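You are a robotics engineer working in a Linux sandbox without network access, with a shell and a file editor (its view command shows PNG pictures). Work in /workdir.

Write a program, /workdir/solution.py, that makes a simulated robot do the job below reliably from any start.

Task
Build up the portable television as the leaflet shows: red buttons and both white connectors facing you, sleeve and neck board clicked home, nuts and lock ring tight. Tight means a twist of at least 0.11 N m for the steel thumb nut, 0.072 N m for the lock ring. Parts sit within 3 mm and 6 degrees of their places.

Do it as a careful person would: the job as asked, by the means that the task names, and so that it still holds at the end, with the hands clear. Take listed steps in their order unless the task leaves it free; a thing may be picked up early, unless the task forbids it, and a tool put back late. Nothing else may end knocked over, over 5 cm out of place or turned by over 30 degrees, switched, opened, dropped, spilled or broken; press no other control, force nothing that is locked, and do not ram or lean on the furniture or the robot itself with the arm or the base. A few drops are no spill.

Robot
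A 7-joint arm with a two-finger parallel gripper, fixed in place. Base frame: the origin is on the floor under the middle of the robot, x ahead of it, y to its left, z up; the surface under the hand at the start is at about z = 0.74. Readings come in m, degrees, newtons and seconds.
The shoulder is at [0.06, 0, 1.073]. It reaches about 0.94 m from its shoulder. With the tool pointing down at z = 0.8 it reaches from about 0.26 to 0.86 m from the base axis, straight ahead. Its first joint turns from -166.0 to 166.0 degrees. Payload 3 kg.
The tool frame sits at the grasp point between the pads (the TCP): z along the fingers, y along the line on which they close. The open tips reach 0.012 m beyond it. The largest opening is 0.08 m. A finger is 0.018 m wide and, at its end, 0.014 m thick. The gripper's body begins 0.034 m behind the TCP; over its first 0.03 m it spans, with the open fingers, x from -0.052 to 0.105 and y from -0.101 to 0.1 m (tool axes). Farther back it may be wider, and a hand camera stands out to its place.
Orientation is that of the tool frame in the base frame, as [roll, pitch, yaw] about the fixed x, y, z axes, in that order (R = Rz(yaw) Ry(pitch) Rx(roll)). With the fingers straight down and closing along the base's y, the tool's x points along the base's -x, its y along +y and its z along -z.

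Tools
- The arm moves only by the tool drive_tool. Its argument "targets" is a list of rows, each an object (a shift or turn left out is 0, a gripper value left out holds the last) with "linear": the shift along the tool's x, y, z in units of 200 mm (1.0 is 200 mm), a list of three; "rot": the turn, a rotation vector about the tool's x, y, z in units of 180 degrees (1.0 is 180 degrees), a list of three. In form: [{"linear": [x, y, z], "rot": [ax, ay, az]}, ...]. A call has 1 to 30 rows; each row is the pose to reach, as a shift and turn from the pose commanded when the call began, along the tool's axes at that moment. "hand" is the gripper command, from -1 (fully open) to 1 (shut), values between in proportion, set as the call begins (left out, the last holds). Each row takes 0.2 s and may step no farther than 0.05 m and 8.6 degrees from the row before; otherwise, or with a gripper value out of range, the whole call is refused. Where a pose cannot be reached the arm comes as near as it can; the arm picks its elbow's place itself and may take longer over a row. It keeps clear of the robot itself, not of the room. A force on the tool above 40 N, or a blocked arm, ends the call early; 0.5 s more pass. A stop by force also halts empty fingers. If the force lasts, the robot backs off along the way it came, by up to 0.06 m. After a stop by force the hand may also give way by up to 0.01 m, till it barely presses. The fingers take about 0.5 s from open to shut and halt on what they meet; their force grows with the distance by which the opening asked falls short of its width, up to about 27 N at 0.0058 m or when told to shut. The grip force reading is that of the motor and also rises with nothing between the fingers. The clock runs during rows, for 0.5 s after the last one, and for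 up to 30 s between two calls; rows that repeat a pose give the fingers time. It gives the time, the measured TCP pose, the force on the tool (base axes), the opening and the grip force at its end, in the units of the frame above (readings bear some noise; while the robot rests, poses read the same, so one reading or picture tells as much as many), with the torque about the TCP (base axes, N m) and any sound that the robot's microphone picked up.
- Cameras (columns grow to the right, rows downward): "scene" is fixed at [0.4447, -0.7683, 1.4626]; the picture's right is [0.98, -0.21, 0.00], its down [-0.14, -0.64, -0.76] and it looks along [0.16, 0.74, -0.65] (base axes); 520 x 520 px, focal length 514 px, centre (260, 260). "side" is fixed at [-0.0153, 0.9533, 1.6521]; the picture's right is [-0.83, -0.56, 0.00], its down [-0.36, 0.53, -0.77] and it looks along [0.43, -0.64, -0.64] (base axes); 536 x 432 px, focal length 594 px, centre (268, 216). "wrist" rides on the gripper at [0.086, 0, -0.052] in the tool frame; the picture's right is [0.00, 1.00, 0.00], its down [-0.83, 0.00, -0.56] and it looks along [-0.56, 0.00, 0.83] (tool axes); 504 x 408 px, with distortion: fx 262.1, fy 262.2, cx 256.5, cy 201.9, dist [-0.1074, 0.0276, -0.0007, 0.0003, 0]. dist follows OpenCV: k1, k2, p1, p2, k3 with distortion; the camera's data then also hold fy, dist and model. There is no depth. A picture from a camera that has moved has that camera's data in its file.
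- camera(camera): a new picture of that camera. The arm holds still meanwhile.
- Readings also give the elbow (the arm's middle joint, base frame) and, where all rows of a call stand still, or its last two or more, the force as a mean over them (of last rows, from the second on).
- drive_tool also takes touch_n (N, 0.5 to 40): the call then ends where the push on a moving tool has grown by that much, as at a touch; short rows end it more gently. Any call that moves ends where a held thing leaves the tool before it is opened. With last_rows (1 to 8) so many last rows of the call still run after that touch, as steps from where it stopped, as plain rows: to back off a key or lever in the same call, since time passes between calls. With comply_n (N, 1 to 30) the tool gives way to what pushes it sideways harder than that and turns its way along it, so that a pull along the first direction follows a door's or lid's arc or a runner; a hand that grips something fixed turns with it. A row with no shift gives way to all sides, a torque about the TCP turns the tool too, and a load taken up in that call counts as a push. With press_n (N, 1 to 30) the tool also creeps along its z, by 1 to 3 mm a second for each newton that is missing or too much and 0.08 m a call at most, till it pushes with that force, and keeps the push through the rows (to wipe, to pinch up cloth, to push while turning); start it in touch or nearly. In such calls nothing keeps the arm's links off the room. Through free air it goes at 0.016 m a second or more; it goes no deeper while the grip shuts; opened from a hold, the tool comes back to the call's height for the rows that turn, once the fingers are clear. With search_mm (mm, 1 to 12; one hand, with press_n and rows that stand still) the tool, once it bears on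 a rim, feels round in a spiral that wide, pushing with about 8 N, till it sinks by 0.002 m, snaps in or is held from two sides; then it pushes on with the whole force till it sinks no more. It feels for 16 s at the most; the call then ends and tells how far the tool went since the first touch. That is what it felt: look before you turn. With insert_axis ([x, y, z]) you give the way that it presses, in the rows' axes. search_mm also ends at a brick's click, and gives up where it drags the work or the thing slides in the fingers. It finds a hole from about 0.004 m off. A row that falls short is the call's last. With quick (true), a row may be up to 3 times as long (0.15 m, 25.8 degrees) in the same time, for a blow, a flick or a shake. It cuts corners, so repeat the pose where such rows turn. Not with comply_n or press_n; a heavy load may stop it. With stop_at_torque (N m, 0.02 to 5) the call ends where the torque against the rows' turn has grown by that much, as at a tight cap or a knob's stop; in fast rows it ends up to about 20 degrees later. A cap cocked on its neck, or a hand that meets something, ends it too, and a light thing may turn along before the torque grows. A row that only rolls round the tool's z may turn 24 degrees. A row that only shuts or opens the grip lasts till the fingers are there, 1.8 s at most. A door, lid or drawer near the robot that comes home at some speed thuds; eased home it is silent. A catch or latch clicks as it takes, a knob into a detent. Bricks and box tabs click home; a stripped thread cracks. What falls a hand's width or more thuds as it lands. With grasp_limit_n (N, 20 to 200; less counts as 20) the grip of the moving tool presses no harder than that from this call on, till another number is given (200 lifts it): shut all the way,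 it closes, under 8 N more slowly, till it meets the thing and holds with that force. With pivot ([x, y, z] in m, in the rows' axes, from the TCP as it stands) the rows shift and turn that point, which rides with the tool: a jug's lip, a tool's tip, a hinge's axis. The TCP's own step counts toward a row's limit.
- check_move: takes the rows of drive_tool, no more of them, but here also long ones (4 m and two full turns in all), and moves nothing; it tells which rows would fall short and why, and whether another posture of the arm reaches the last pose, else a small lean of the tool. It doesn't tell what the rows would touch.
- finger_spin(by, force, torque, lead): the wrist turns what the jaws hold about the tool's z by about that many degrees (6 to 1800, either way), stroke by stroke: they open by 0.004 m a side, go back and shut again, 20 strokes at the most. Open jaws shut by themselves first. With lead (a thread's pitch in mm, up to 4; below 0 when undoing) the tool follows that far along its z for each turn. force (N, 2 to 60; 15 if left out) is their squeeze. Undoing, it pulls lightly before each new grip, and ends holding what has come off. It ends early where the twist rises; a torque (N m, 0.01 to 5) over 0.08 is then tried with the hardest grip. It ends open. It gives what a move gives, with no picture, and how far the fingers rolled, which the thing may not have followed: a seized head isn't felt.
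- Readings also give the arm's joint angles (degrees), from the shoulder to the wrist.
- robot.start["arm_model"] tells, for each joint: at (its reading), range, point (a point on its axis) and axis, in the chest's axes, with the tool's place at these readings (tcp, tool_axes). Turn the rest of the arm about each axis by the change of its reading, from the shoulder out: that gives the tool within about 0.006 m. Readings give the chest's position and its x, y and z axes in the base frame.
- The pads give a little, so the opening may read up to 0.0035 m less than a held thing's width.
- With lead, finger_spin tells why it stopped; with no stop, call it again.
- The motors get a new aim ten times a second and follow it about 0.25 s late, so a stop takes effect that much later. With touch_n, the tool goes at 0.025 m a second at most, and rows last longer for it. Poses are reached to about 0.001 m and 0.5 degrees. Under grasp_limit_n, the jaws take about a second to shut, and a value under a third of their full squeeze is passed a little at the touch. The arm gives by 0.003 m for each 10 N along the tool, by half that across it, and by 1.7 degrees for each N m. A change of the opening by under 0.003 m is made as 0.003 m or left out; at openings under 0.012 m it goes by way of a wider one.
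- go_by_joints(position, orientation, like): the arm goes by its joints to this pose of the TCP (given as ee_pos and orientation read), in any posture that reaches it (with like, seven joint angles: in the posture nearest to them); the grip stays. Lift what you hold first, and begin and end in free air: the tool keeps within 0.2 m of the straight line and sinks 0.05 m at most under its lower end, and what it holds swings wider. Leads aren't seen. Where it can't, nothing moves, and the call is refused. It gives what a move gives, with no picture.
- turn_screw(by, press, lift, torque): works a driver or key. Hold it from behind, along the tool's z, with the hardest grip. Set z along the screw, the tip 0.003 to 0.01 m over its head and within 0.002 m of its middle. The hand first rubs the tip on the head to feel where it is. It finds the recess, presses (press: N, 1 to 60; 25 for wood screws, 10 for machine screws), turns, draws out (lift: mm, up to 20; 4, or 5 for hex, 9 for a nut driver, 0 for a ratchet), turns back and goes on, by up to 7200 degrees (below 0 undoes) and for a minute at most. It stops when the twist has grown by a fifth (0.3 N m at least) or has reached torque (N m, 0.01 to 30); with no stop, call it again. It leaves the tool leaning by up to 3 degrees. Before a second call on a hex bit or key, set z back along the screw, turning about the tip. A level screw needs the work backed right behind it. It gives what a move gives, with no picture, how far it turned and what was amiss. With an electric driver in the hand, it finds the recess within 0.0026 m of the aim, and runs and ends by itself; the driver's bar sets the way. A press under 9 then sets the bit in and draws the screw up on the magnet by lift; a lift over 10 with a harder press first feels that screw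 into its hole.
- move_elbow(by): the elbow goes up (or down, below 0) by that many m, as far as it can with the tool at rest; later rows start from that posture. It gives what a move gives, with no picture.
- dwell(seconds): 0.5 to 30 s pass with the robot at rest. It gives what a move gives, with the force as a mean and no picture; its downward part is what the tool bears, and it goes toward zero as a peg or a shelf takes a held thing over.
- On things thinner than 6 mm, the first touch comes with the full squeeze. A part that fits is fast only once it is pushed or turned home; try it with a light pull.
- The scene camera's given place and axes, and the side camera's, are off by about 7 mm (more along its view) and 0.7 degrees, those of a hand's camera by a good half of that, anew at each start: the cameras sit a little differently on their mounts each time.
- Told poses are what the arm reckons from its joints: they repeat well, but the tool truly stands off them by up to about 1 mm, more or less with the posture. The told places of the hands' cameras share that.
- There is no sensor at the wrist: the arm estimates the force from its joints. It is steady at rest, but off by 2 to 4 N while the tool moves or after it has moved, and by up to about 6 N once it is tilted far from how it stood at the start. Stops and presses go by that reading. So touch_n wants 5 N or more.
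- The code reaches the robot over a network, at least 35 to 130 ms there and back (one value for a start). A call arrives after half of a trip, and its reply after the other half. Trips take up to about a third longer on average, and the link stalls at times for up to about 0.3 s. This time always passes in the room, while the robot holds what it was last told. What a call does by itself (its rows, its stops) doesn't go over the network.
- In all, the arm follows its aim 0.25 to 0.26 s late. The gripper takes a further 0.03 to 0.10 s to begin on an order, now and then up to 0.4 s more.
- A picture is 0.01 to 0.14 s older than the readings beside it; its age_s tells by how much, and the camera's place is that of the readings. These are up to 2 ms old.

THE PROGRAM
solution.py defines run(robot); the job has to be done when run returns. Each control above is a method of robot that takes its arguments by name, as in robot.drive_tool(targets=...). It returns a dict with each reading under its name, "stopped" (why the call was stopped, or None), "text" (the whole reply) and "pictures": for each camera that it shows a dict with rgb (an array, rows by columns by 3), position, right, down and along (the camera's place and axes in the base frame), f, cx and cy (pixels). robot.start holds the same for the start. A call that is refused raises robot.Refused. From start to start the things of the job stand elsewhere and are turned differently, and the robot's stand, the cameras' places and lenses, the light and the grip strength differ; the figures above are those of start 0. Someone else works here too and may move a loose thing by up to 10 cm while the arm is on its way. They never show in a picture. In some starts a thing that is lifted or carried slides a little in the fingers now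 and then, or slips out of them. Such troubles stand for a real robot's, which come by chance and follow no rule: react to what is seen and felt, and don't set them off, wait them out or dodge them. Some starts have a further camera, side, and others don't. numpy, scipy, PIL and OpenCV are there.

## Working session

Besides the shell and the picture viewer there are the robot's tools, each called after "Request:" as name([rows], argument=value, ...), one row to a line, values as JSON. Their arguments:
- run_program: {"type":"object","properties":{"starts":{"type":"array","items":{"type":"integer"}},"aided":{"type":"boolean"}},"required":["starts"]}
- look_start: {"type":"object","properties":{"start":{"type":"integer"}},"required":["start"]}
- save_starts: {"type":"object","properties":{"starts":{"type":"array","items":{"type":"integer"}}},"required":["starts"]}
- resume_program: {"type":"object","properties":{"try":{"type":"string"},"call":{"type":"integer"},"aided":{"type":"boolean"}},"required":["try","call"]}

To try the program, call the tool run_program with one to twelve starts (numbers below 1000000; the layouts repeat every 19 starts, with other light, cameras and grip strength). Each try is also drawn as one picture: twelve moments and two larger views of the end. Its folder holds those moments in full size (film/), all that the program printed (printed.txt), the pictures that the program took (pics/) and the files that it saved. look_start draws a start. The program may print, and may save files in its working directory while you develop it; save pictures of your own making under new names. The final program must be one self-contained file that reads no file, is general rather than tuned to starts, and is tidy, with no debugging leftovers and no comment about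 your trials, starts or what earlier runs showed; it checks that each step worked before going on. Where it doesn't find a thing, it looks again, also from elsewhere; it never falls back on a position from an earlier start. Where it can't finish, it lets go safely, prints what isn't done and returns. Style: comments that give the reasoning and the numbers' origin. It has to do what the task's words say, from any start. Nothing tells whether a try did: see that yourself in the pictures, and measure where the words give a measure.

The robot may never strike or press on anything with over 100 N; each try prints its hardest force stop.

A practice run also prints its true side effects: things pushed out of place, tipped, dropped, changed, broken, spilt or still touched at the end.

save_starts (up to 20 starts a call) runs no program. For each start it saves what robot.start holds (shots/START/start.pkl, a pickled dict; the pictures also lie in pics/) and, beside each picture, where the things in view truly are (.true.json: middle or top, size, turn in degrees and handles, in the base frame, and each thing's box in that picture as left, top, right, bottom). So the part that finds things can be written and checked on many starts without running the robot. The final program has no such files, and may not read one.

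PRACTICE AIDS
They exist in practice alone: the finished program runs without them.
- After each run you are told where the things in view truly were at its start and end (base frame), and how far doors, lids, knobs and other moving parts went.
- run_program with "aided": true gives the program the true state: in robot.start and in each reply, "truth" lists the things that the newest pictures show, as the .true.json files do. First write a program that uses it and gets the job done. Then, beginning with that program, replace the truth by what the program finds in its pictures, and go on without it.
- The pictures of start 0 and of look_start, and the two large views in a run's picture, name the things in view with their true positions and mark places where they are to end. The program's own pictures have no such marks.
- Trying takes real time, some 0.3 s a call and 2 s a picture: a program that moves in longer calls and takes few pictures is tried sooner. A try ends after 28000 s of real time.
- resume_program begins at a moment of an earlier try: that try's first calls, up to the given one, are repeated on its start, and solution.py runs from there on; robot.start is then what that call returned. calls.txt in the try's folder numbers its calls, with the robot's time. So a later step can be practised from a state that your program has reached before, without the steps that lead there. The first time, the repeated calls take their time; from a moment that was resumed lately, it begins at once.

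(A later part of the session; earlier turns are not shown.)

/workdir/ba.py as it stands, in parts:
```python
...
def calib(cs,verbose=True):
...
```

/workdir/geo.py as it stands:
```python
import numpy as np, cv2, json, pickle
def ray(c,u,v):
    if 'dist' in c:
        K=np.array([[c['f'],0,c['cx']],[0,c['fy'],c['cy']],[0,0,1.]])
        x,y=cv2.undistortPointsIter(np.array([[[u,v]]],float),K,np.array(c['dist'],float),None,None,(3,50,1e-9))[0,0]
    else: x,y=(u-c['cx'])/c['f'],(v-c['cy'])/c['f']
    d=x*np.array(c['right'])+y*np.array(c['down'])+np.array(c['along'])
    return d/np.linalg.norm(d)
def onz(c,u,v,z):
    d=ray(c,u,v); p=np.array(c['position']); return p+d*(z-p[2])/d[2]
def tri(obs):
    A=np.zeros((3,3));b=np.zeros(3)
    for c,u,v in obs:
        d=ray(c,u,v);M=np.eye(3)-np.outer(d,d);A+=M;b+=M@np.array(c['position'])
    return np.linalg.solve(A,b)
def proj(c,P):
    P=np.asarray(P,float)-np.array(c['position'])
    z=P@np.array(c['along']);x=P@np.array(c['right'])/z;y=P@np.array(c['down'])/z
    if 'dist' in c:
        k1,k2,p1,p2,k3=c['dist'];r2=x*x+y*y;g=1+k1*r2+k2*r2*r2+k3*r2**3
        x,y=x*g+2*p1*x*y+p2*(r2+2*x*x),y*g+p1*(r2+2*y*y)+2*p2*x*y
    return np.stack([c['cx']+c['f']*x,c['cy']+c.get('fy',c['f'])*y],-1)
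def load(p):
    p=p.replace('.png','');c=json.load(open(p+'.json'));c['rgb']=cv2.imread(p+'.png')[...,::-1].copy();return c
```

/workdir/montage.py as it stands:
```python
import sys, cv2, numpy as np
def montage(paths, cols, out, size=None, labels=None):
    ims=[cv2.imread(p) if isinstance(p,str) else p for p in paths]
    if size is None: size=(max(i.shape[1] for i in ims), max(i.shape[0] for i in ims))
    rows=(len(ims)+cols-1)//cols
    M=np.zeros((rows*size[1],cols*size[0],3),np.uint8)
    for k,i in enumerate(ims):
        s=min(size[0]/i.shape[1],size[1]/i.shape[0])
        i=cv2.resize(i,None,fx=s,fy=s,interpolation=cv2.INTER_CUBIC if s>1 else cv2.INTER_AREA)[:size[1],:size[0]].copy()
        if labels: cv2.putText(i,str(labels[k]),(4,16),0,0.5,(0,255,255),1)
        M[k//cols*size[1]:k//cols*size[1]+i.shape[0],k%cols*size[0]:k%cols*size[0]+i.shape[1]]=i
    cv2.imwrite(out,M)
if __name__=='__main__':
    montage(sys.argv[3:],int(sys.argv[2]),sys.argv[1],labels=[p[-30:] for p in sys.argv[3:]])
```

Request:
run_program(starts=[190,191,193,195,197,198,201,202,203,205,206,208], aided=true)

```text
start 190: the program ran to its end; ended at 102 s after 83 calls; force stops 0; side effects: none; picture: runs/035_start190/film.png
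truly, at the start (base frame, m): oval speaker middle [0.758, 0.3, 0.754], turned -81.0 degrees; button board middle [0.711, -0.22, 0.768], turned -90.0 degrees; degaussing loop middle [0.551, 0.368, 0.744], turned 49.0 degrees; deflection yoke middle [0.737, 0.441, 0.766], turned 73.0 degrees; yoke clamp middle [0.773, -0.203, 0.745], turned -97.0 degrees; purity ring middle [0.635, -0.26, 0.761], turned -90.0 degrees; purity ring middle [0.555, -0.19, 0.761], turned -90.0 degrees; four-pole ring middle [0.555, -0.33, 0.761], turned -90.0 degrees; four-pole ring middle [0.635, -0.19, 0.761], turned -90.0 degrees; six-pole ring middle [0.555, -0.26, 0.761], turned -90.0 degrees; six-pole ring middle [0.635, -0.33, 0.761], turned -90.0 degrees; steel thumb nut middle [0.757, 0.03, 0.748], turned 20.0 degrees; steel thumb nut middle [0.754, 0.179, 0.748], turned 60.0 degrees; magnet sleeve middle [0.763, -0.267, 0.755], turned 172.0 degrees; lock ring middle [0.559, -0.402, 0.745], turned -115.0 degrees; neck board middle [0.868, 0.206, 0.751], turned -75.0 degrees
truly, at the end (base frame, m): oval speaker middle [0.758, 0.3, 0.754], turned -81.0 degrees; button board middle [0.711, -0.22, 0.768], turned -90.0 degrees; degaussing loop middle [0.551, 0.368, 0.744], turned 49.0 degrees; deflection yoke middle [0.737, 0.441, 0.766], turned 73.0 degrees; yoke clamp middle [0.773, -0.203, 0.745], turned -97.0 degrees; purity ring middle [0.635, -0.26, 0.761], turned -90.0 degrees; purity ring middle [0.555, -0.19, 0.761], turned -90.0 degrees; four-pole ring middle [0.555, -0.33, 0.761], turned -90.0 degrees; four-pole ring middle [0.635, -0.19, 0.761], turned -90.0 degrees; six-pole ring middle [0.555, -0.26, 0.761], turned -90.0 degrees; six-pole ring middle [0.635,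 -0.33, 0.761], turned -90.0 degrees; steel thumb nut middle [0.757, 0.03, 0.748], turned 20.0 degrees; steel thumb nut middle [0.754, 0.179, 0.748], turned 60.0 degrees; magnet sleeve middle [0.763, -0.267, 0.755], turned 172.0 degrees; lock ring middle [0.559, -0.402, 0.745], turned -115.0 degrees; neck board middle [0.821, 0.157, 0.751], turned -71.0 degrees
nut:10 yoke:10 board:20

start 191: the program ran to its end; ended at 110 s after 89 calls; force stops 0; side effects: none; picture: runs/035_start191/film.png
truly, at the start (base frame, m): oval speaker middle [0.622, 0.203, 0.754], turned -97.0 degrees; button board middle [0.711, -0.27, 0.768], turned -90.0 degrees; degaussing loop middle [0.704, 0.383, 0.744], turned 26.0 degrees; deflection yoke middle [0.909, 0.214, 0.766], turned 61.0 degrees; yoke clamp middle [0.779, -0.422, 0.745], turned 89.0 degrees; purity ring middle [0.636, -0.311, 0.761], turned -90.0 degrees; purity ring middle [0.555, -0.24, 0.761], turned -90.0 degrees; four-pole ring middle [0.555, -0.38, 0.761], turned -90.0 degrees; four-pole ring middle [0.635, -0.24, 0.761], turned -90.0 degrees; six-pole ring middle [0.555, -0.31, 0.761], turned -90.0 degrees; six-pole ring middle [0.635, -0.38, 0.761], turned -90.0 degrees; steel thumb nut middle [0.842, 0.038, 0.748], turned 18.0 degrees; steel thumb nut middle [0.798, -0.081, 0.748], turned -121.0 degrees; magnet sleeve middle [0.774, -0.166, 0.755], turned -46.0 degrees; lock ring middle [0.421, -0.447, 0.745], turned -99.0 degrees; neck board middle [0.79, 0.154, 0.751], turned 25.0 degrees
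truly, at the end (base frame, m): oval speaker middle [0.622, 0.203, 0.754], turned -97.0 degrees; button board middle [0.711, -0.27, 0.768], turned -90.0 degrees; degaussing loop middle [0.704, 0.383, 0.744], turned 26.0 degrees; deflection yoke middle [0.909, 0.214, 0.766], turned 61.0 degrees; yoke clamp middle [0.779, -0.422, 0.745], turned 89.0 degrees; purity ring middle [0.636, -0.311, 0.761], turned -90.0 degrees; purity ring middle [0.555, -0.24, 0.761], turned -90.0 degrees; four-pole ring middle [0.555, -0.38, 0.761], turned -90.0 degrees; four-pole ring middle [0.635, -0.24, 0.761], turned -90.0 degrees; six-pole ring middle [0.555, -0.31, 0.761], turned -90.0 degrees; six-pole ring middle [0.635, -0.38, 0.761], turned -90.0 degrees; steel thumb nut middle [0.842, 0.038, 0.748], turned 18.0 degrees; steel thumb nut middle [0.798, -0.081, 0.748], turned -121.0 degrees; magnet sleeve middle [0.774, -0.166, 0.755], turned -46.0 degrees; lock ring middle [0.421, -0.447, 0.745], turned -99.0 degrees; neck board middle [0.79, 0.154, 0.751], turned 25.0 degrees
nut:10 yoke:30 clamp:20

start 193: the program ran to its end; ended at 97 s after 86 calls; force stops 0; side effects: none; picture: runs/035_start193/film.png
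truly, at the start (base frame, m): oval speaker middle [0.776, 0.258, 0.754], turned 2.0 degrees; button board middle [0.711, -0.17, 0.768], turned -90.0 degrees; degaussing loop middle [0.552, 0.379, 0.744], turned -13.0 degrees; deflection yoke middle [0.887, 0.215, 0.766], turned -38.0 degrees; yoke clamp middle [0.781, -0.04, 0.745], turned -66.0 degrees; purity ring middle [0.635, -0.21, 0.761], turned -90.0 degrees; purity ring middle [0.555, -0.14, 0.761], turned -90.0 degrees; four-pole ring middle [0.555, -0.28, 0.761], turned -90.0 degrees; four-pole ring middle [0.635, -0.14, 0.761], turned -90.0 degrees; six-pole ring middle [0.555, -0.21, 0.761], turned -90.0 degrees; six-pole ring middle [0.635, -0.28, 0.761], turned -90.0 degrees; steel thumb nut middle [0.784, -0.235, 0.748], turned -13.0 degrees; steel thumb nut middle [0.803, 0.161, 0.748], turned 172.0 degrees; magnet sleeve middle [0.629, -0.35, 0.755], turned 52.0 degrees; lock ring middle [0.449, -0.325, 0.745], turned -74.0 degrees; neck board middle [0.792, 0.385, 0.751], turned 80.0 degrees
truly, at the end (base frame, m): oval speaker middle [0.776, 0.258, 0.754], turned 2.0 degrees; button board middle [0.711, -0.17, 0.768], turned -90.0 degrees; degaussing loop middle [0.552, 0.379, 0.744], turned -13.0 degrees; deflection yoke middle [0.887, 0.215, 0.766], turned -38.0 degrees; yoke clamp middle [0.781, -0.04, 0.745], turned -66.0 degrees; purity ring middle [0.635, -0.21, 0.761], turned -90.0 degrees; purity ring middle [0.555, -0.14, 0.761], turned -90.0 degrees; four-pole ring middle [0.555, -0.28, 0.761], turned -90.0 degrees; four-pole ring middle [0.635, -0.14, 0.761], turned -90.0 degrees; six-pole ring middle [0.555, -0.21, 0.761], turned -90.0 degrees; six-pole ring middle [0.635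, -0.28, 0.761], turned -90.0 degrees; steel thumb nut middle [0.784, -0.235, 0.748], turned -13.0 degrees; steel thumb nut middle [0.803, 0.161, 0.748], turned 172.0 degrees; magnet sleeve middle [0.629, -0.35, 0.755], turned 52.0 degrees; lock ring middle [0.449, -0.325, 0.745], turned -74.0 degrees; neck board middle [0.792, 0.385, 0.751], turned 80.0 degrees
yoke:20 board:20

start 195: the program ran to its end; ended at 107 s after 87 calls; force stops 0; side effects: none; picture: runs/035_start195/film.png
truly, at the start (base frame, m): oval speaker middle [0.388, 0.101, 0.754], turned 7.0 degrees; button board middle [0.711, -0.27, 0.768], turned -90.0 degrees; degaussing loop middle [0.482, 0.328, 0.744], turned 97.0 degrees; deflection yoke middle [0.787, 0.275, 0.766], turned 161.0 degrees; yoke clamp middle [0.769, -0.193, 0.745], turned -110.0 degrees; purity ring middle [0.635, -0.31, 0.761], turned -90.0 degrees; purity ring middle [0.555, -0.24, 0.761], turned -90.0 degrees; four-pole ring middle [0.555, -0.38, 0.761], turned -90.0 degrees; four-pole ring middle [0.635, -0.24, 0.761], turned -90.0 degrees; six-pole ring middle [0.555, -0.31, 0.761], turned -90.0 degrees; six-pole ring middle [0.635, -0.38, 0.761], turned -90.0 degrees; steel thumb nut middle [0.781, 0.058, 0.748], turned -54.0 degrees; steel thumb nut middle [0.86, 0.101, 0.748], turned -60.0 degrees; magnet sleeve middle [0.762, -0.302, 0.755], turned 56.0 degrees; lock ring middle [0.747, -0.446, 0.745], turned -48.0 degrees; neck board middle [0.819, 0.174, 0.751], turned -32.0 degrees
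truly, at the end (base frame, m): oval speaker middle [0.388, 0.101, 0.754], turned 7.0 degrees; button board middle [0.711, -0.27, 0.768], turned -90.0 degrees; degaussing loop middle [0.482, 0.328, 0.744], turned 97.0 degrees; deflection yoke middle [0.787, 0.275, 0.766], turned 161.0 degrees; yoke clamp middle [0.769, -0.193, 0.745], turned -110.0 degrees; purity ring middle [0.635, -0.31, 0.761], turned -90.0 degrees; purity ring middle [0.555, -0.24, 0.761], turned -90.0 degrees; four-pole ring middle [0.555, -0.38, 0.761], turned -90.0 degrees; four-pole ring middle [0.635, -0.24, 0.761], turned -90.0 degrees; six-pole ring middle [0.555, -0.31, 0.761], turned -90.0 degrees; six-pole ring middle [0.635, -0.38, 0.761], turned -90.0 degrees; steel thumb nut middle [0.781, 0.058, 0.748], turned -54.0 degrees; steel thumb nut middle [0.86, 0.101, 0.748], turned -60.0 degrees; magnet sleeve middle [0.762, -0.302, 0.755], turned 56.0 degrees; lock ring middle [0.747, -0.446, 0.745], turned -48.0 degrees; neck board middle [0.819, 0.174, 0.751], turned -32.0 degrees
nut:10 ring:10

start 197: the program ran to its end; ended at 105 s after 85 calls; force stops 0; side effects: none; picture: runs/035_start197/film.png
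truly, at the start (base frame, m): oval speaker middle [0.764, 0.185, 0.754], turned -84.0 degrees; button board middle [0.711, -0.27, 0.768], turned -90.0 degrees; degaussing loop middle [0.548, 0.352, 0.744], turned 70.0 degrees; deflection yoke middle [0.799, 0.334, 0.766], turned -66.0 degrees; yoke clamp middle [0.709, -0.449, 0.745], turned 168.0 degrees; purity ring middle [0.635, -0.31, 0.761], turned -90.0 degrees; purity ring middle [0.555, -0.24, 0.761], turned -90.0 degrees; four-pole ring middle [0.555, -0.38, 0.761], turned -90.0 degrees; four-pole ring middle [0.635, -0.24, 0.761], turned -90.0 degrees; six-pole ring middle [0.555, -0.31, 0.761], turned -90.0 degrees; six-pole ring middle [0.635, -0.38, 0.761], turned -90.0 degrees; steel thumb nut middle [0.479, -0.221, 0.748], turned -128.0 degrees; steel thumb nut middle [0.418, -0.013, 0.748], turned 149.0 degrees; magnet sleeve middle [0.765, -0.319, 0.755], turned 20.0 degrees; lock ring middle [0.356, -0.273, 0.745], turned 162.0 degrees; neck board middle [0.885, 0.165, 0.751], turned -60.0 degrees
truly, at the end (base frame, m): oval speaker middle [0.764, 0.185, 0.754], turned -84.0 degrees; button board middle [0.711, -0.27, 0.768], turned -90.0 degrees; degaussing loop middle [0.548, 0.352, 0.744], turned 70.0 degrees; deflection yoke middle [0.799, 0.334, 0.766], turned -66.0 degrees; yoke clamp middle [0.709, -0.449, 0.745], turned 168.0 degrees; purity ring middle [0.635, -0.31, 0.761], turned -90.0 degrees; purity ring middle [0.555, -0.24, 0.761], turned -90.0 degrees; four-pole ring middle [0.555, -0.38, 0.761], turned -90.0 degrees; four-pole ring middle [0.635, -0.24, 0.761], turned -90.0 degrees; six-pole ring middle [0.555, -0.31, 0.761], turned -90.0 degrees; six-pole ring middle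 [0.635, -0.38, 0.761], turned -90.0 degrees; steel thumb nut middle [0.479, -0.221, 0.748], turned -128.0 degrees; steel thumb nut middle [0.418, -0.013, 0.748], turned 149.0 degrees; magnet sleeve middle [0.765, -0.319, 0.755], turned 20.0 degrees; lock ring middle [0.356, -0.273, 0.745], turned 162.0 degrees; neck board middle [0.885, 0.165, 0.751], turned -60.0 degrees
yoke:10 board:20

start 198: the program ran to its end; ended at 102 s after 87 calls; force stops 0; side effects: none; picture: runs/035_start198/film.png
truly, at the start (base frame, m): oval speaker middle [0.766, 0.224, 0.754], turned -95.0 degrees; button board middle [0.711, -0.27, 0.768], turned -90.0 degrees; degaussing loop middle [0.531, 0.289, 0.744], turned 35.0 degrees; deflection yoke middle [0.725, 0.329, 0.766], turned 138.0 degrees; yoke clamp middle [0.778, -0.235, 0.745], turned -97.0 degrees; purity ring middle [0.635, -0.31, 0.761], turned -90.0 degrees; purity ring middle [0.555, -0.24, 0.761], turned -90.0 degrees; four-pole ring middle [0.555, -0.38, 0.761], turned -90.0 degrees; four-pole ring middle [0.635, -0.24, 0.761], turned -90.0 degrees; six-pole ring middle [0.555, -0.31, 0.761], turned -90.0 degrees; six-pole ring middle [0.635, -0.38, 0.761], turned -90.0 degrees; steel thumb nut middle [0.79, 0.077, 0.748], turned 86.0 degrees; steel thumb nut middle [0.774, -0.313, 0.748], turned 52.0 degrees; magnet sleeve middle [0.784, -0.114, 0.755], turned -53.0 degrees; lock ring middle [0.767, -0.443, 0.745], turned -98.0 degrees; neck board middle [0.87, 0.091, 0.751], turned 49.0 degrees
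truly, at the end (base frame, m): oval speaker middle [0.766, 0.224, 0.754], turned -95.0 degrees; button board middle [0.711, -0.27, 0.768], turned -90.0 degrees; degaussing loop middle [0.531, 0.289, 0.744], turned 35.0 degrees; deflection yoke middle [0.725, 0.329, 0.766], turned 138.0 degrees; yoke clamp middle [0.778, -0.235, 0.745], turned -97.0 degrees; purity ring middle [0.635, -0.31, 0.761], turned -90.0 degrees; purity ring middle [0.555, -0.24, 0.761], turned -90.0 degrees; four-pole ring middle [0.555, -0.38, 0.761], turned -90.0 degrees; four-pole ring middle [0.635, -0.24, 0.761], turned -90.0 degrees; six-pole ring middle [0.555, -0.31, 0.761], turned -90.0 degrees; six-pole ring middle [0.635, -0.38, 0.761], turned -90.0 degrees; steel thumb nut middle [0.79, 0.077, 0.748], turned 86.0 degrees; steel thumb nut middle [0.774, -0.313, 0.748], turned 52.0 degrees; magnet sleeve middle [0.784, -0.114, 0.755], turned -53.0 degrees; lock ring middle [0.767, -0.443, 0.745], turned -98.0 degrees; neck board middle [0.87, 0.091, 0.751], turned 49.0 degrees
ring:20 board:10

start 201: the program ran to its end; ended at 102 s after 84 calls; force stops 0; side effects: none; picture: runs/035_start201/film.png
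truly, at the start (base frame, m): oval speaker middle [0.723, 0.157, 0.754], turned -171.0 degrees; button board middle [0.711, -0.37, 0.768], turned -90.0 degrees; degaussing loop middle [0.54, 0.203, 0.744], turned 99.0 degrees; deflection yoke middle [0.711, 0.295, 0.766], turned 142.0 degrees; yoke clamp middle [0.772, -0.142, 0.745], turned 47.0 degrees; purity ring middle [0.635, -0.41, 0.761], turned -90.0 degrees; purity ring middle [0.555, -0.34, 0.761], turned -90.0 degrees; four-pole ring middle [0.555, -0.48, 0.761], turned -90.0 degrees; four-pole ring middle [0.635, -0.34, 0.761], turned -90.0 degrees; six-pole ring middle [0.555, -0.41, 0.761], turned -90.0 degrees; six-pole ring middle [0.635, -0.48, 0.761], turned -90.0 degrees; steel thumb nut middle [0.637, -0.297, 0.748], turned 34.0 degrees; steel thumb nut middle [0.77, -0.213, 0.748], turned -143.0 degrees; magnet sleeve middle [0.626, -0.538, 0.755], turned 9.0 degrees; lock ring middle [0.763, -0.395, 0.745], turned -57.0 degrees; neck board middle [0.79, -0.002, 0.751], turned -43.0 degrees
truly, at the end (base frame, m): oval speaker middle [0.723, 0.157, 0.754], turned -171.0 degrees; button board middle [0.711, -0.37, 0.768], turned -90.0 degrees; degaussing loop middle [0.54, 0.203, 0.744], turned 99.0 degrees; deflection yoke middle [0.711, 0.295, 0.766], turned 142.0 degrees; yoke clamp middle [0.772, -0.142, 0.745], turned 47.0 degrees; purity ring middle [0.635, -0.41, 0.761], turned -90.0 degrees; purity ring middle [0.555, -0.34, 0.761], turned -90.0 degrees; four-pole ring middle [0.555, -0.48, 0.761], turned -90.0 degrees; four-pole ring middle [0.635, -0.34, 0.761], turned -90.0 degrees; six-pole ring middle [0.555, -0.41, 0.761], turned -90.0 degrees; six-pole ring middle [0.635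, -0.48, 0.761], turned -90.0 degrees; steel thumb nut middle [0.637, -0.297, 0.748], turned 34.0 degrees; steel thumb nut middle [0.77, -0.213, 0.748], turned -143.0 degrees; magnet sleeve middle [0.626, -0.538, 0.755], turned 9.0 degrees; lock ring middle [0.763, -0.395, 0.745], turned -57.0 degrees; neck board middle [0.79, -0.002, 0.751], turned -43.0 degrees
no grasp steel thumb nut [ 0.637 -0.297]
ring:10

start 202: the program ran to its end; ended at 86 s after 77 calls; force stops 0; side effects: none; picture: runs/035_start202/film.png
truly, at the start (base frame, m): oval speaker middle [0.858, 0.26, 0.754], turned -162.0 degrees; button board middle [0.711, -0.27, 0.768], turned -90.0 degrees; degaussing loop middle [0.551, 0.282, 0.744], turned 69.0 degrees; deflection yoke middle [0.724, 0.331, 0.766], turned 141.0 degrees; yoke clamp middle [0.789, -0.168, 0.745], turned -7.0 degrees; purity ring middle [0.637, -0.31, 0.761], turned -97.0 degrees; purity ring middle [0.555, -0.24, 0.761], turned -90.0 degrees; four-pole ring middle [0.555, -0.38, 0.761], turned -90.0 degrees; four-pole ring middle [0.635, -0.24, 0.761], turned -90.0 degrees; six-pole ring middle [0.555, -0.31, 0.761], turned -90.0 degrees; six-pole ring middle [0.635, -0.38, 0.761], turned -90.0 degrees; steel thumb nut middle [0.772, 0.102, 0.748], turned -147.0 degrees; steel thumb nut middle [0.853, 0.089, 0.748], turned 143.0 degrees; magnet sleeve middle [0.764, -0.348, 0.755], turned -153.0 degrees; lock ring middle [0.661, -0.453, 0.745], turned 15.0 degrees; neck board middle [0.787, -0.003, 0.751], turned -74.0 degrees
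truly, at the end (base frame, m): oval speaker middle [0.858, 0.26, 0.754], turned -162.0 degrees; button board middle [0.711, -0.27, 0.768], turned -90.0 degrees; degaussing loop middle [0.551, 0.282, 0.744], turned 69.0 degrees; deflection yoke middle [0.724, 0.331, 0.766], turned 141.0 degrees; yoke clamp middle [0.789, -0.168, 0.745], turned -7.0 degrees; purity ring middle [0.637, -0.31, 0.761], turned -97.0 degrees; purity ring middle [0.555, -0.24, 0.761], turned -90.0 degrees; four-pole ring middle [0.555, -0.38, 0.761], turned -90.0 degrees; four-pole ring middle [0.635, -0.24, 0.761], turned -90.0 degrees; six-pole ring middle [0.555, -0.31, 0.761], turned -90.0 degrees; six-pole ring middle [0.635, -0.38, 0.761], turned -90.0 degrees; steel thumb nut middle [0.772, 0.102, 0.748], turned -147.0 degrees; steel thumb nut middle [0.853, 0.089, 0.748], turned 143.0 degrees; magnet sleeve middle [0.764, -0.348, 0.755], turned -153.0 degrees; lock ring middle [0.661, -0.453, 0.745], turned 15.0 degrees; neck board middle [0.787, -0.003, 0.751], turned -74.0 degrees
no grasp neck board [ 0.787 -0.003]
speaker:20

start 203: the program ran to its end; ended at 117 s after 87 calls; force stops 0; side effects: none; picture: runs/035_start203/film.png
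truly, at the start (base frame, m): oval speaker middle [0.751, 0.256, 0.754], turned 86.0 degrees; button board middle [0.711, -0.27, 0.768], turned -90.0 degrees; degaussing loop middle [0.515, 0.308, 0.744], turned 104.0 degrees; deflection yoke middle [0.753, 0.406, 0.766], turned -62.0 degrees; yoke clamp middle [0.36, -0.25, 0.745], turned -103.0 degrees; purity ring middle [0.635, -0.31, 0.761], turned -90.0 degrees; purity ring middle [0.555, -0.24, 0.761], turned -90.0 degrees; four-pole ring middle [0.555, -0.38, 0.761], turned -90.0 degrees; four-pole ring middle [0.635, -0.24, 0.761], turned -90.0 degrees; six-pole ring middle [0.555, -0.31, 0.761], turned -90.0 degrees; six-pole ring middle [0.635, -0.38, 0.761], turned -90.0 degrees; steel thumb nut middle [0.443, 0.021, 0.748], turned -56.0 degrees; steel thumb nut middle [0.755, -0.142, 0.748], turned 69.0 degrees; magnet sleeve middle [0.815, -0.441, 0.755], turned 159.0 degrees; lock ring middle [0.434, -0.399, 0.745], turned 92.0 degrees; neck board middle [0.907, 0.126, 0.751], turned 142.0 degrees
truly, at the end (base frame, m): oval speaker middle [0.751, 0.256, 0.754], turned 86.0 degrees; button board middle [0.711, -0.27, 0.768], turned -90.0 degrees; degaussing loop middle [0.515, 0.308, 0.744], turned 104.0 degrees; deflection yoke middle [0.753, 0.406, 0.766], turned -62.0 degrees; yoke clamp middle [0.36, -0.25, 0.745], turned -103.0 degrees; purity ring middle [0.635, -0.31, 0.761], turned -90.0 degrees; purity ring middle [0.555, -0.24, 0.761], turned -90.0 degrees; four-pole ring middle [0.555, -0.38, 0.761], turned -90.0 degrees; four-pole ring middle [0.635, -0.24, 0.761], turned -90.0 degrees; six-pole ring middle [0.555, -0.31, 0.761], turned -90.0 degrees; six-pole ring middle [0.635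, -0.38, 0.761], turned -90.0 degrees; steel thumb nut middle [0.443, 0.021, 0.748], turned -56.0 degrees; magnet sleeve middle [0.815, -0.441, 0.755], turned 159.0 degrees; lock ring middle [0.434, -0.399, 0.745], turned 92.0 degrees; neck board middle [0.907, 0.126, 0.751], turned 142.0 degrees; portable television middle [0.618, -0.017, 0.856], turned -90.0 degrees
sleeve:40 board:40

start 205: the program ran to its end; ended at 96 s after 85 calls; force stops 0; side effects: none; picture: runs/035_start205/film.png
truly, at the start (base frame, m): oval speaker middle [0.879, 0.045, 0.754], turned 13.0 degrees; button board middle [0.711, -0.37, 0.768], turned -90.0 degrees; degaussing loop middle [0.436, 0.155, 0.744], turned -166.0 degrees; deflection yoke middle [0.828, 0.193, 0.766], turned -102.0 degrees; yoke clamp middle [0.44, -0.424, 0.745], turned 118.0 degrees; purity ring middle [0.634, -0.409, 0.761], turned -82.0 degrees; purity ring middle [0.555, -0.34, 0.761], turned -90.0 degrees; four-pole ring middle [0.555, -0.48, 0.761], turned -90.0 degrees; four-pole ring middle [0.635, -0.34, 0.761], turned -90.0 degrees; six-pole ring middle [0.555, -0.41, 0.761], turned -90.0 degrees; six-pole ring middle [0.635, -0.48, 0.761], turned -90.0 degrees; steel thumb nut middle [0.8, -0.149, 0.748], turned 41.0 degrees; steel thumb nut middle [0.481, -0.263, 0.748], turned 126.0 degrees; magnet sleeve middle [0.794, -0.249, 0.755], turned -18.0 degrees; lock ring middle [0.699, -0.547, 0.745], turned 149.0 degrees; neck board middle [0.771, -0.089, 0.751], turned 163.0 degrees
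truly, at the end (base frame, m): oval speaker middle [0.879, 0.045, 0.754], turned 13.0 degrees; button board middle [0.711, -0.37, 0.768], turned -90.0 degrees; degaussing loop middle [0.436, 0.155, 0.744], turned -166.0 degrees; deflection yoke middle [0.828, 0.193, 0.766], turned -102.0 degrees; yoke clamp middle [0.44, -0.424, 0.745], turned 118.0 degrees; purity ring middle [0.634, -0.409, 0.761], turned -82.0 degrees; purity ring middle [0.555, -0.34, 0.761], turned -90.0 degrees; four-pole ring middle [0.555, -0.48, 0.761], turned -90.0 degrees; four-pole ring middle [0.635, -0.34, 0.761], turned -90.0 degrees; six-pole ring middle [0.555, -0.41, 0.761], turned -90.0 degrees; six-pole ring middle [0.635, -0.48, 0.761], turned -90.0 degrees; steel thumb nut middle [0.8, -0.149, 0.748], turned 41.0 degrees; steel thumb nut middle [0.481, -0.263, 0.748], turned 126.0 degrees; magnet sleeve middle [0.794, -0.249, 0.755], turned -18.0 degrees; lock ring middle [0.699, -0.547, 0.745], turned 149.0 degrees; neck board middle [0.771, -0.089, 0.751], turned 163.0 degrees
no grasp neck board [ 0.771 -0.089]
speaker:10 ring:20

start 206: the program ran to its end; ended at 105 s after 83 calls; force stops 0; side effects: none; picture: runs/035_start206/film.png
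truly, at the start (base frame, m): oval speaker middle [0.875, 0.239, 0.754], turned -119.0 degrees; button board middle [0.711, -0.27, 0.768], turned -90.0 degrees; degaussing loop middle [0.42, 0.272, 0.744], turned 102.0 degrees; deflection yoke middle [0.682, 0.255, 0.766], turned 106.0 degrees; yoke clamp middle [0.735, -0.43, 0.745], turned 139.0 degrees; purity ring middle [0.636, -0.309, 0.761], turned -87.0 degrees; purity ring middle [0.555, -0.24, 0.761], turned -90.0 degrees; four-pole ring middle [0.556, -0.38, 0.761], turned -88.0 degrees; four-pole ring middle [0.635, -0.24, 0.761], turned -90.0 degrees; six-pole ring middle [0.555, -0.31, 0.761], turned -90.0 degrees; six-pole ring middle [0.635, -0.38, 0.761], turned -90.0 degrees; steel thumb nut middle [0.748, 0.171, 0.748], turned -171.0 degrees; steel thumb nut middle [0.461, -0.171, 0.748], turned 29.0 degrees; magnet sleeve middle [0.451, -0.375, 0.755], turned -24.0 degrees; lock ring middle [0.632, -0.447, 0.745], turned 44.0 degrees; neck board middle [0.81, 0.12, 0.751], turned 63.0 degrees
truly, at the end (base frame, m): oval speaker middle [0.875, 0.239, 0.754], turned -119.0 degrees; button board middle [0.711, -0.27, 0.768], turned -90.0 degrees; degaussing loop middle [0.42, 0.272, 0.744], turned 102.0 degrees; deflection yoke middle [0.682, 0.255, 0.766], turned 106.0 degrees; yoke clamp middle [0.735, -0.43, 0.745], turned 139.0 degrees; purity ring middle [0.636, -0.309, 0.761], turned -87.0 degrees; purity ring middle [0.555, -0.24, 0.761], turned -90.0 degrees; four-pole ring middle [0.556, -0.38, 0.761], turned -88.0 degrees; four-pole ring middle [0.635, -0.24, 0.761], turned -90.0 degrees; six-pole ring middle [0.555, -0.31, 0.761], turned -90.0 degrees; six-pole ring middle [0.635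, -0.38, 0.761], turned -90.0 degrees; steel thumb nut middle [0.748, 0.171, 0.748], turned -171.0 degrees; steel thumb nut middle [0.461, -0.171, 0.748], turned 29.0 degrees; magnet sleeve middle [0.451, -0.375, 0.755], turned -24.0 degrees; lock ring middle [0.632, -0.447, 0.745], turned 44.0 degrees; neck board middle [0.81, 0.12, 0.751], turned 63.0 degrees
speaker:20 clamp:10

start 208: the program ran to its end; ended at 96 s after 80 calls; force stops 0; side effects: none; picture: runs/035_start208/film.png
truly, at the start (base frame, m): oval speaker middle [0.782, 0.156, 0.754], turned -169.0 degrees; button board middle [0.711, -0.27, 0.768], turned -90.0 degrees; degaussing loop middle [0.513, 0.346, 0.744], turned 73.0 degrees; deflection yoke middle [0.837, 0.285, 0.766], turned -11.0 degrees; yoke clamp middle [0.389, -0.046, 0.745], turned 10.0 degrees; purity ring middle [0.635, -0.31, 0.761], turned -90.0 degrees; purity ring middle [0.555, -0.24, 0.761], turned -90.0 degrees; four-pole ring middle [0.554, -0.379, 0.761], turned -92.0 degrees; four-pole ring middle [0.635, -0.24, 0.761], turned -90.0 degrees; six-pole ring middle [0.555, -0.31, 0.761], turned -90.0 degrees; six-pole ring middle [0.635, -0.38, 0.761], turned -90.0 degrees; steel thumb nut middle [0.685, 0.168, 0.748], turned 1.0 degrees; steel thumb nut middle [0.789, -0.301, 0.748], turned -29.0 degrees; magnet sleeve middle [0.492, -0.453, 0.755], turned 53.0 degrees; lock ring middle [0.787, -0.399, 0.745], turned 128.0 degrees; neck board middle [0.777, -0.018, 0.751], turned -54.0 degrees
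truly, at the end (base frame, m): oval speaker middle [0.782, 0.156, 0.754], turned -169.0 degrees; button board middle [0.711, -0.27, 0.768], turned -90.0 degrees; degaussing loop middle [0.513, 0.346, 0.744], turned 73.0 degrees; deflection yoke middle [0.837, 0.285, 0.766], turned -11.0 degrees; yoke clamp middle [0.389, -0.046, 0.745], turned 10.0 degrees; purity ring middle [0.635, -0.31, 0.761], turned -90.0 degrees; purity ring middle [0.555, -0.24, 0.761], turned -90.0 degrees; four-pole ring middle [0.554, -0.379, 0.761], turned -92.0 degrees; four-pole ring middle [0.635, -0.24, 0.761], turned -90.0 degrees; six-pole ring middle [0.555, -0.31, 0.761], turned -90.0 degrees; six-pole ring middle [0.635, -0.38, 0.761], turned -90.0 degrees; steel thumb nut middle [0.685, 0.168, 0.748], turned 1.0 degrees; steel thumb nut middle [0.789, -0.301, 0.748], turned -29.0 degrees; magnet sleeve middle [0.492, -0.453, 0.755], turned 53.0 degrees; lock ring middle [0.787, -0.399, 0.745], turned 128.0 degrees; neck board middle [0.777, -0.018, 0.751], turned -54.0 degrees
no grasp neck board [ 0.777 -0.018]
yoke:10 ring:10
```

```bash
cd /workdir; ls runs/035_start190 runs/035_start190/pics | head -20; cat > ds.py <<'E'
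import json,glob,numpy as np,cv2,os
STARTS=[190,191,193,195,197,198,201,202,203,205,206,208]
def dataset(n):
    d=f'/workdir/runs/035_start{n}'; L=json.load(open(glob.glob(d+'/**/log.json',recursive=True)[0]))
    fs=sorted(glob.glob(d+'/pics/*wrist.png'))[-len(L['log']):]
    for v,f in zip(L['log'],fs):
        c=json.load(open(f[:-4]+'.json')); c['rgb']=cv2.imread(f)[...,::-1].copy(); v['pic']=c; v['T']=np.array(v['T']); v['file']=f
    return np.array(L['N']),L['log']
E
python3 - <<'E'
from ds import *
from montage import *
N,L=dataset(201)
montage([v['file'] for v in L[:18]],5,'tmp/a.png',size=(403,326),labels=[v['tag'] for v in L])
from ba import *
X={}
for n in STARTS:
    N,L=dataset(n); print(n,end=' '); X[n]=calib([v['pic'] for v in L[:14]])[0].tolist()
json.dump(X,open('mounts.json','w'))
E
```

```text
runs/035_start190:
calls.txt
film
film.png
log.json
pics
printed.txt
solution.py

runs/035_start190/pics:
000_scene.json
000_scene.png
000_side.json
000_side.png
000_wrist.json
000_wrist.png
001_scene.json
001_scene.png
002_scene.json
002_scene.png
190 852 x [-2.963  1.033 -3.114  0.296 -0.121  0.403] med 0.249 sd [0.247 0.454 0.678 0.03  0.03  0.019]
191 746 x [ 0.623 -1.529  3.215  0.045  0.8    0.121] med 0.23 sd [0.204 0.536 0.811 0.035 0.026 0.018]
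193 896 x [-1.808 -3.396 -2.238 -0.212 -0.025  0.116] med 0.22 sd [0.204 0.414 0.616 0.029 0.025 0.018]
195 710 x [-0.531 -0.383 -4.82  -0.394  0.311  0.037] med 0.329 sd [0.21  0.659 1.075 0.036 0.026 0.023]
197 718 x [ 4.737 -2.033  1.009  0.011  0.419  0.007] med 0.258 sd [0.163 0.578 0.914 0.036 0.022 0.02 ]
198 577 x [-2.35  -0.111  1.075 -0.005  0.097 -0.408] med 0.273 sd [0.246 0.7   1.195 0.038 0.03  0.022]
201 796 x [-0.542  4.292  1.98  -0.055  0.214  0.301] med 0.24 sd [0.107 0.522 0.759 0.035 0.016 0.017]
202 680 x [-0.971  0.464 -5.461 -0.201 -0.001 -0.198] med 0.283 sd [0.255 0.652 0.931 0.04  0.032 0.021]
203 790 x [-0.494 -0.171  0.398  0.222  0.025 -0.172] med 0.237 sd [0.202 0.515 0.834 0.032 0.026 0.019]
205 777 x [ 3.662  3.686  4.465 -0.007  0.125 -0.129] med 0.262 sd [0.228 0.533 0.809 0.038 0.027 0.019]
206 677 x [ 2.751  4.852 -5.639 -0.039 -0.009  0.358] med 0.28 sd [0.225 0.68  0.964 0.043 0.029 0.019]
208 721 x [ -1.78    3.385 -10.646   0.18    0.402   0.437] med 0.243 sd [0.232 0.577 0.823 0.036 0.028 0.018]
```

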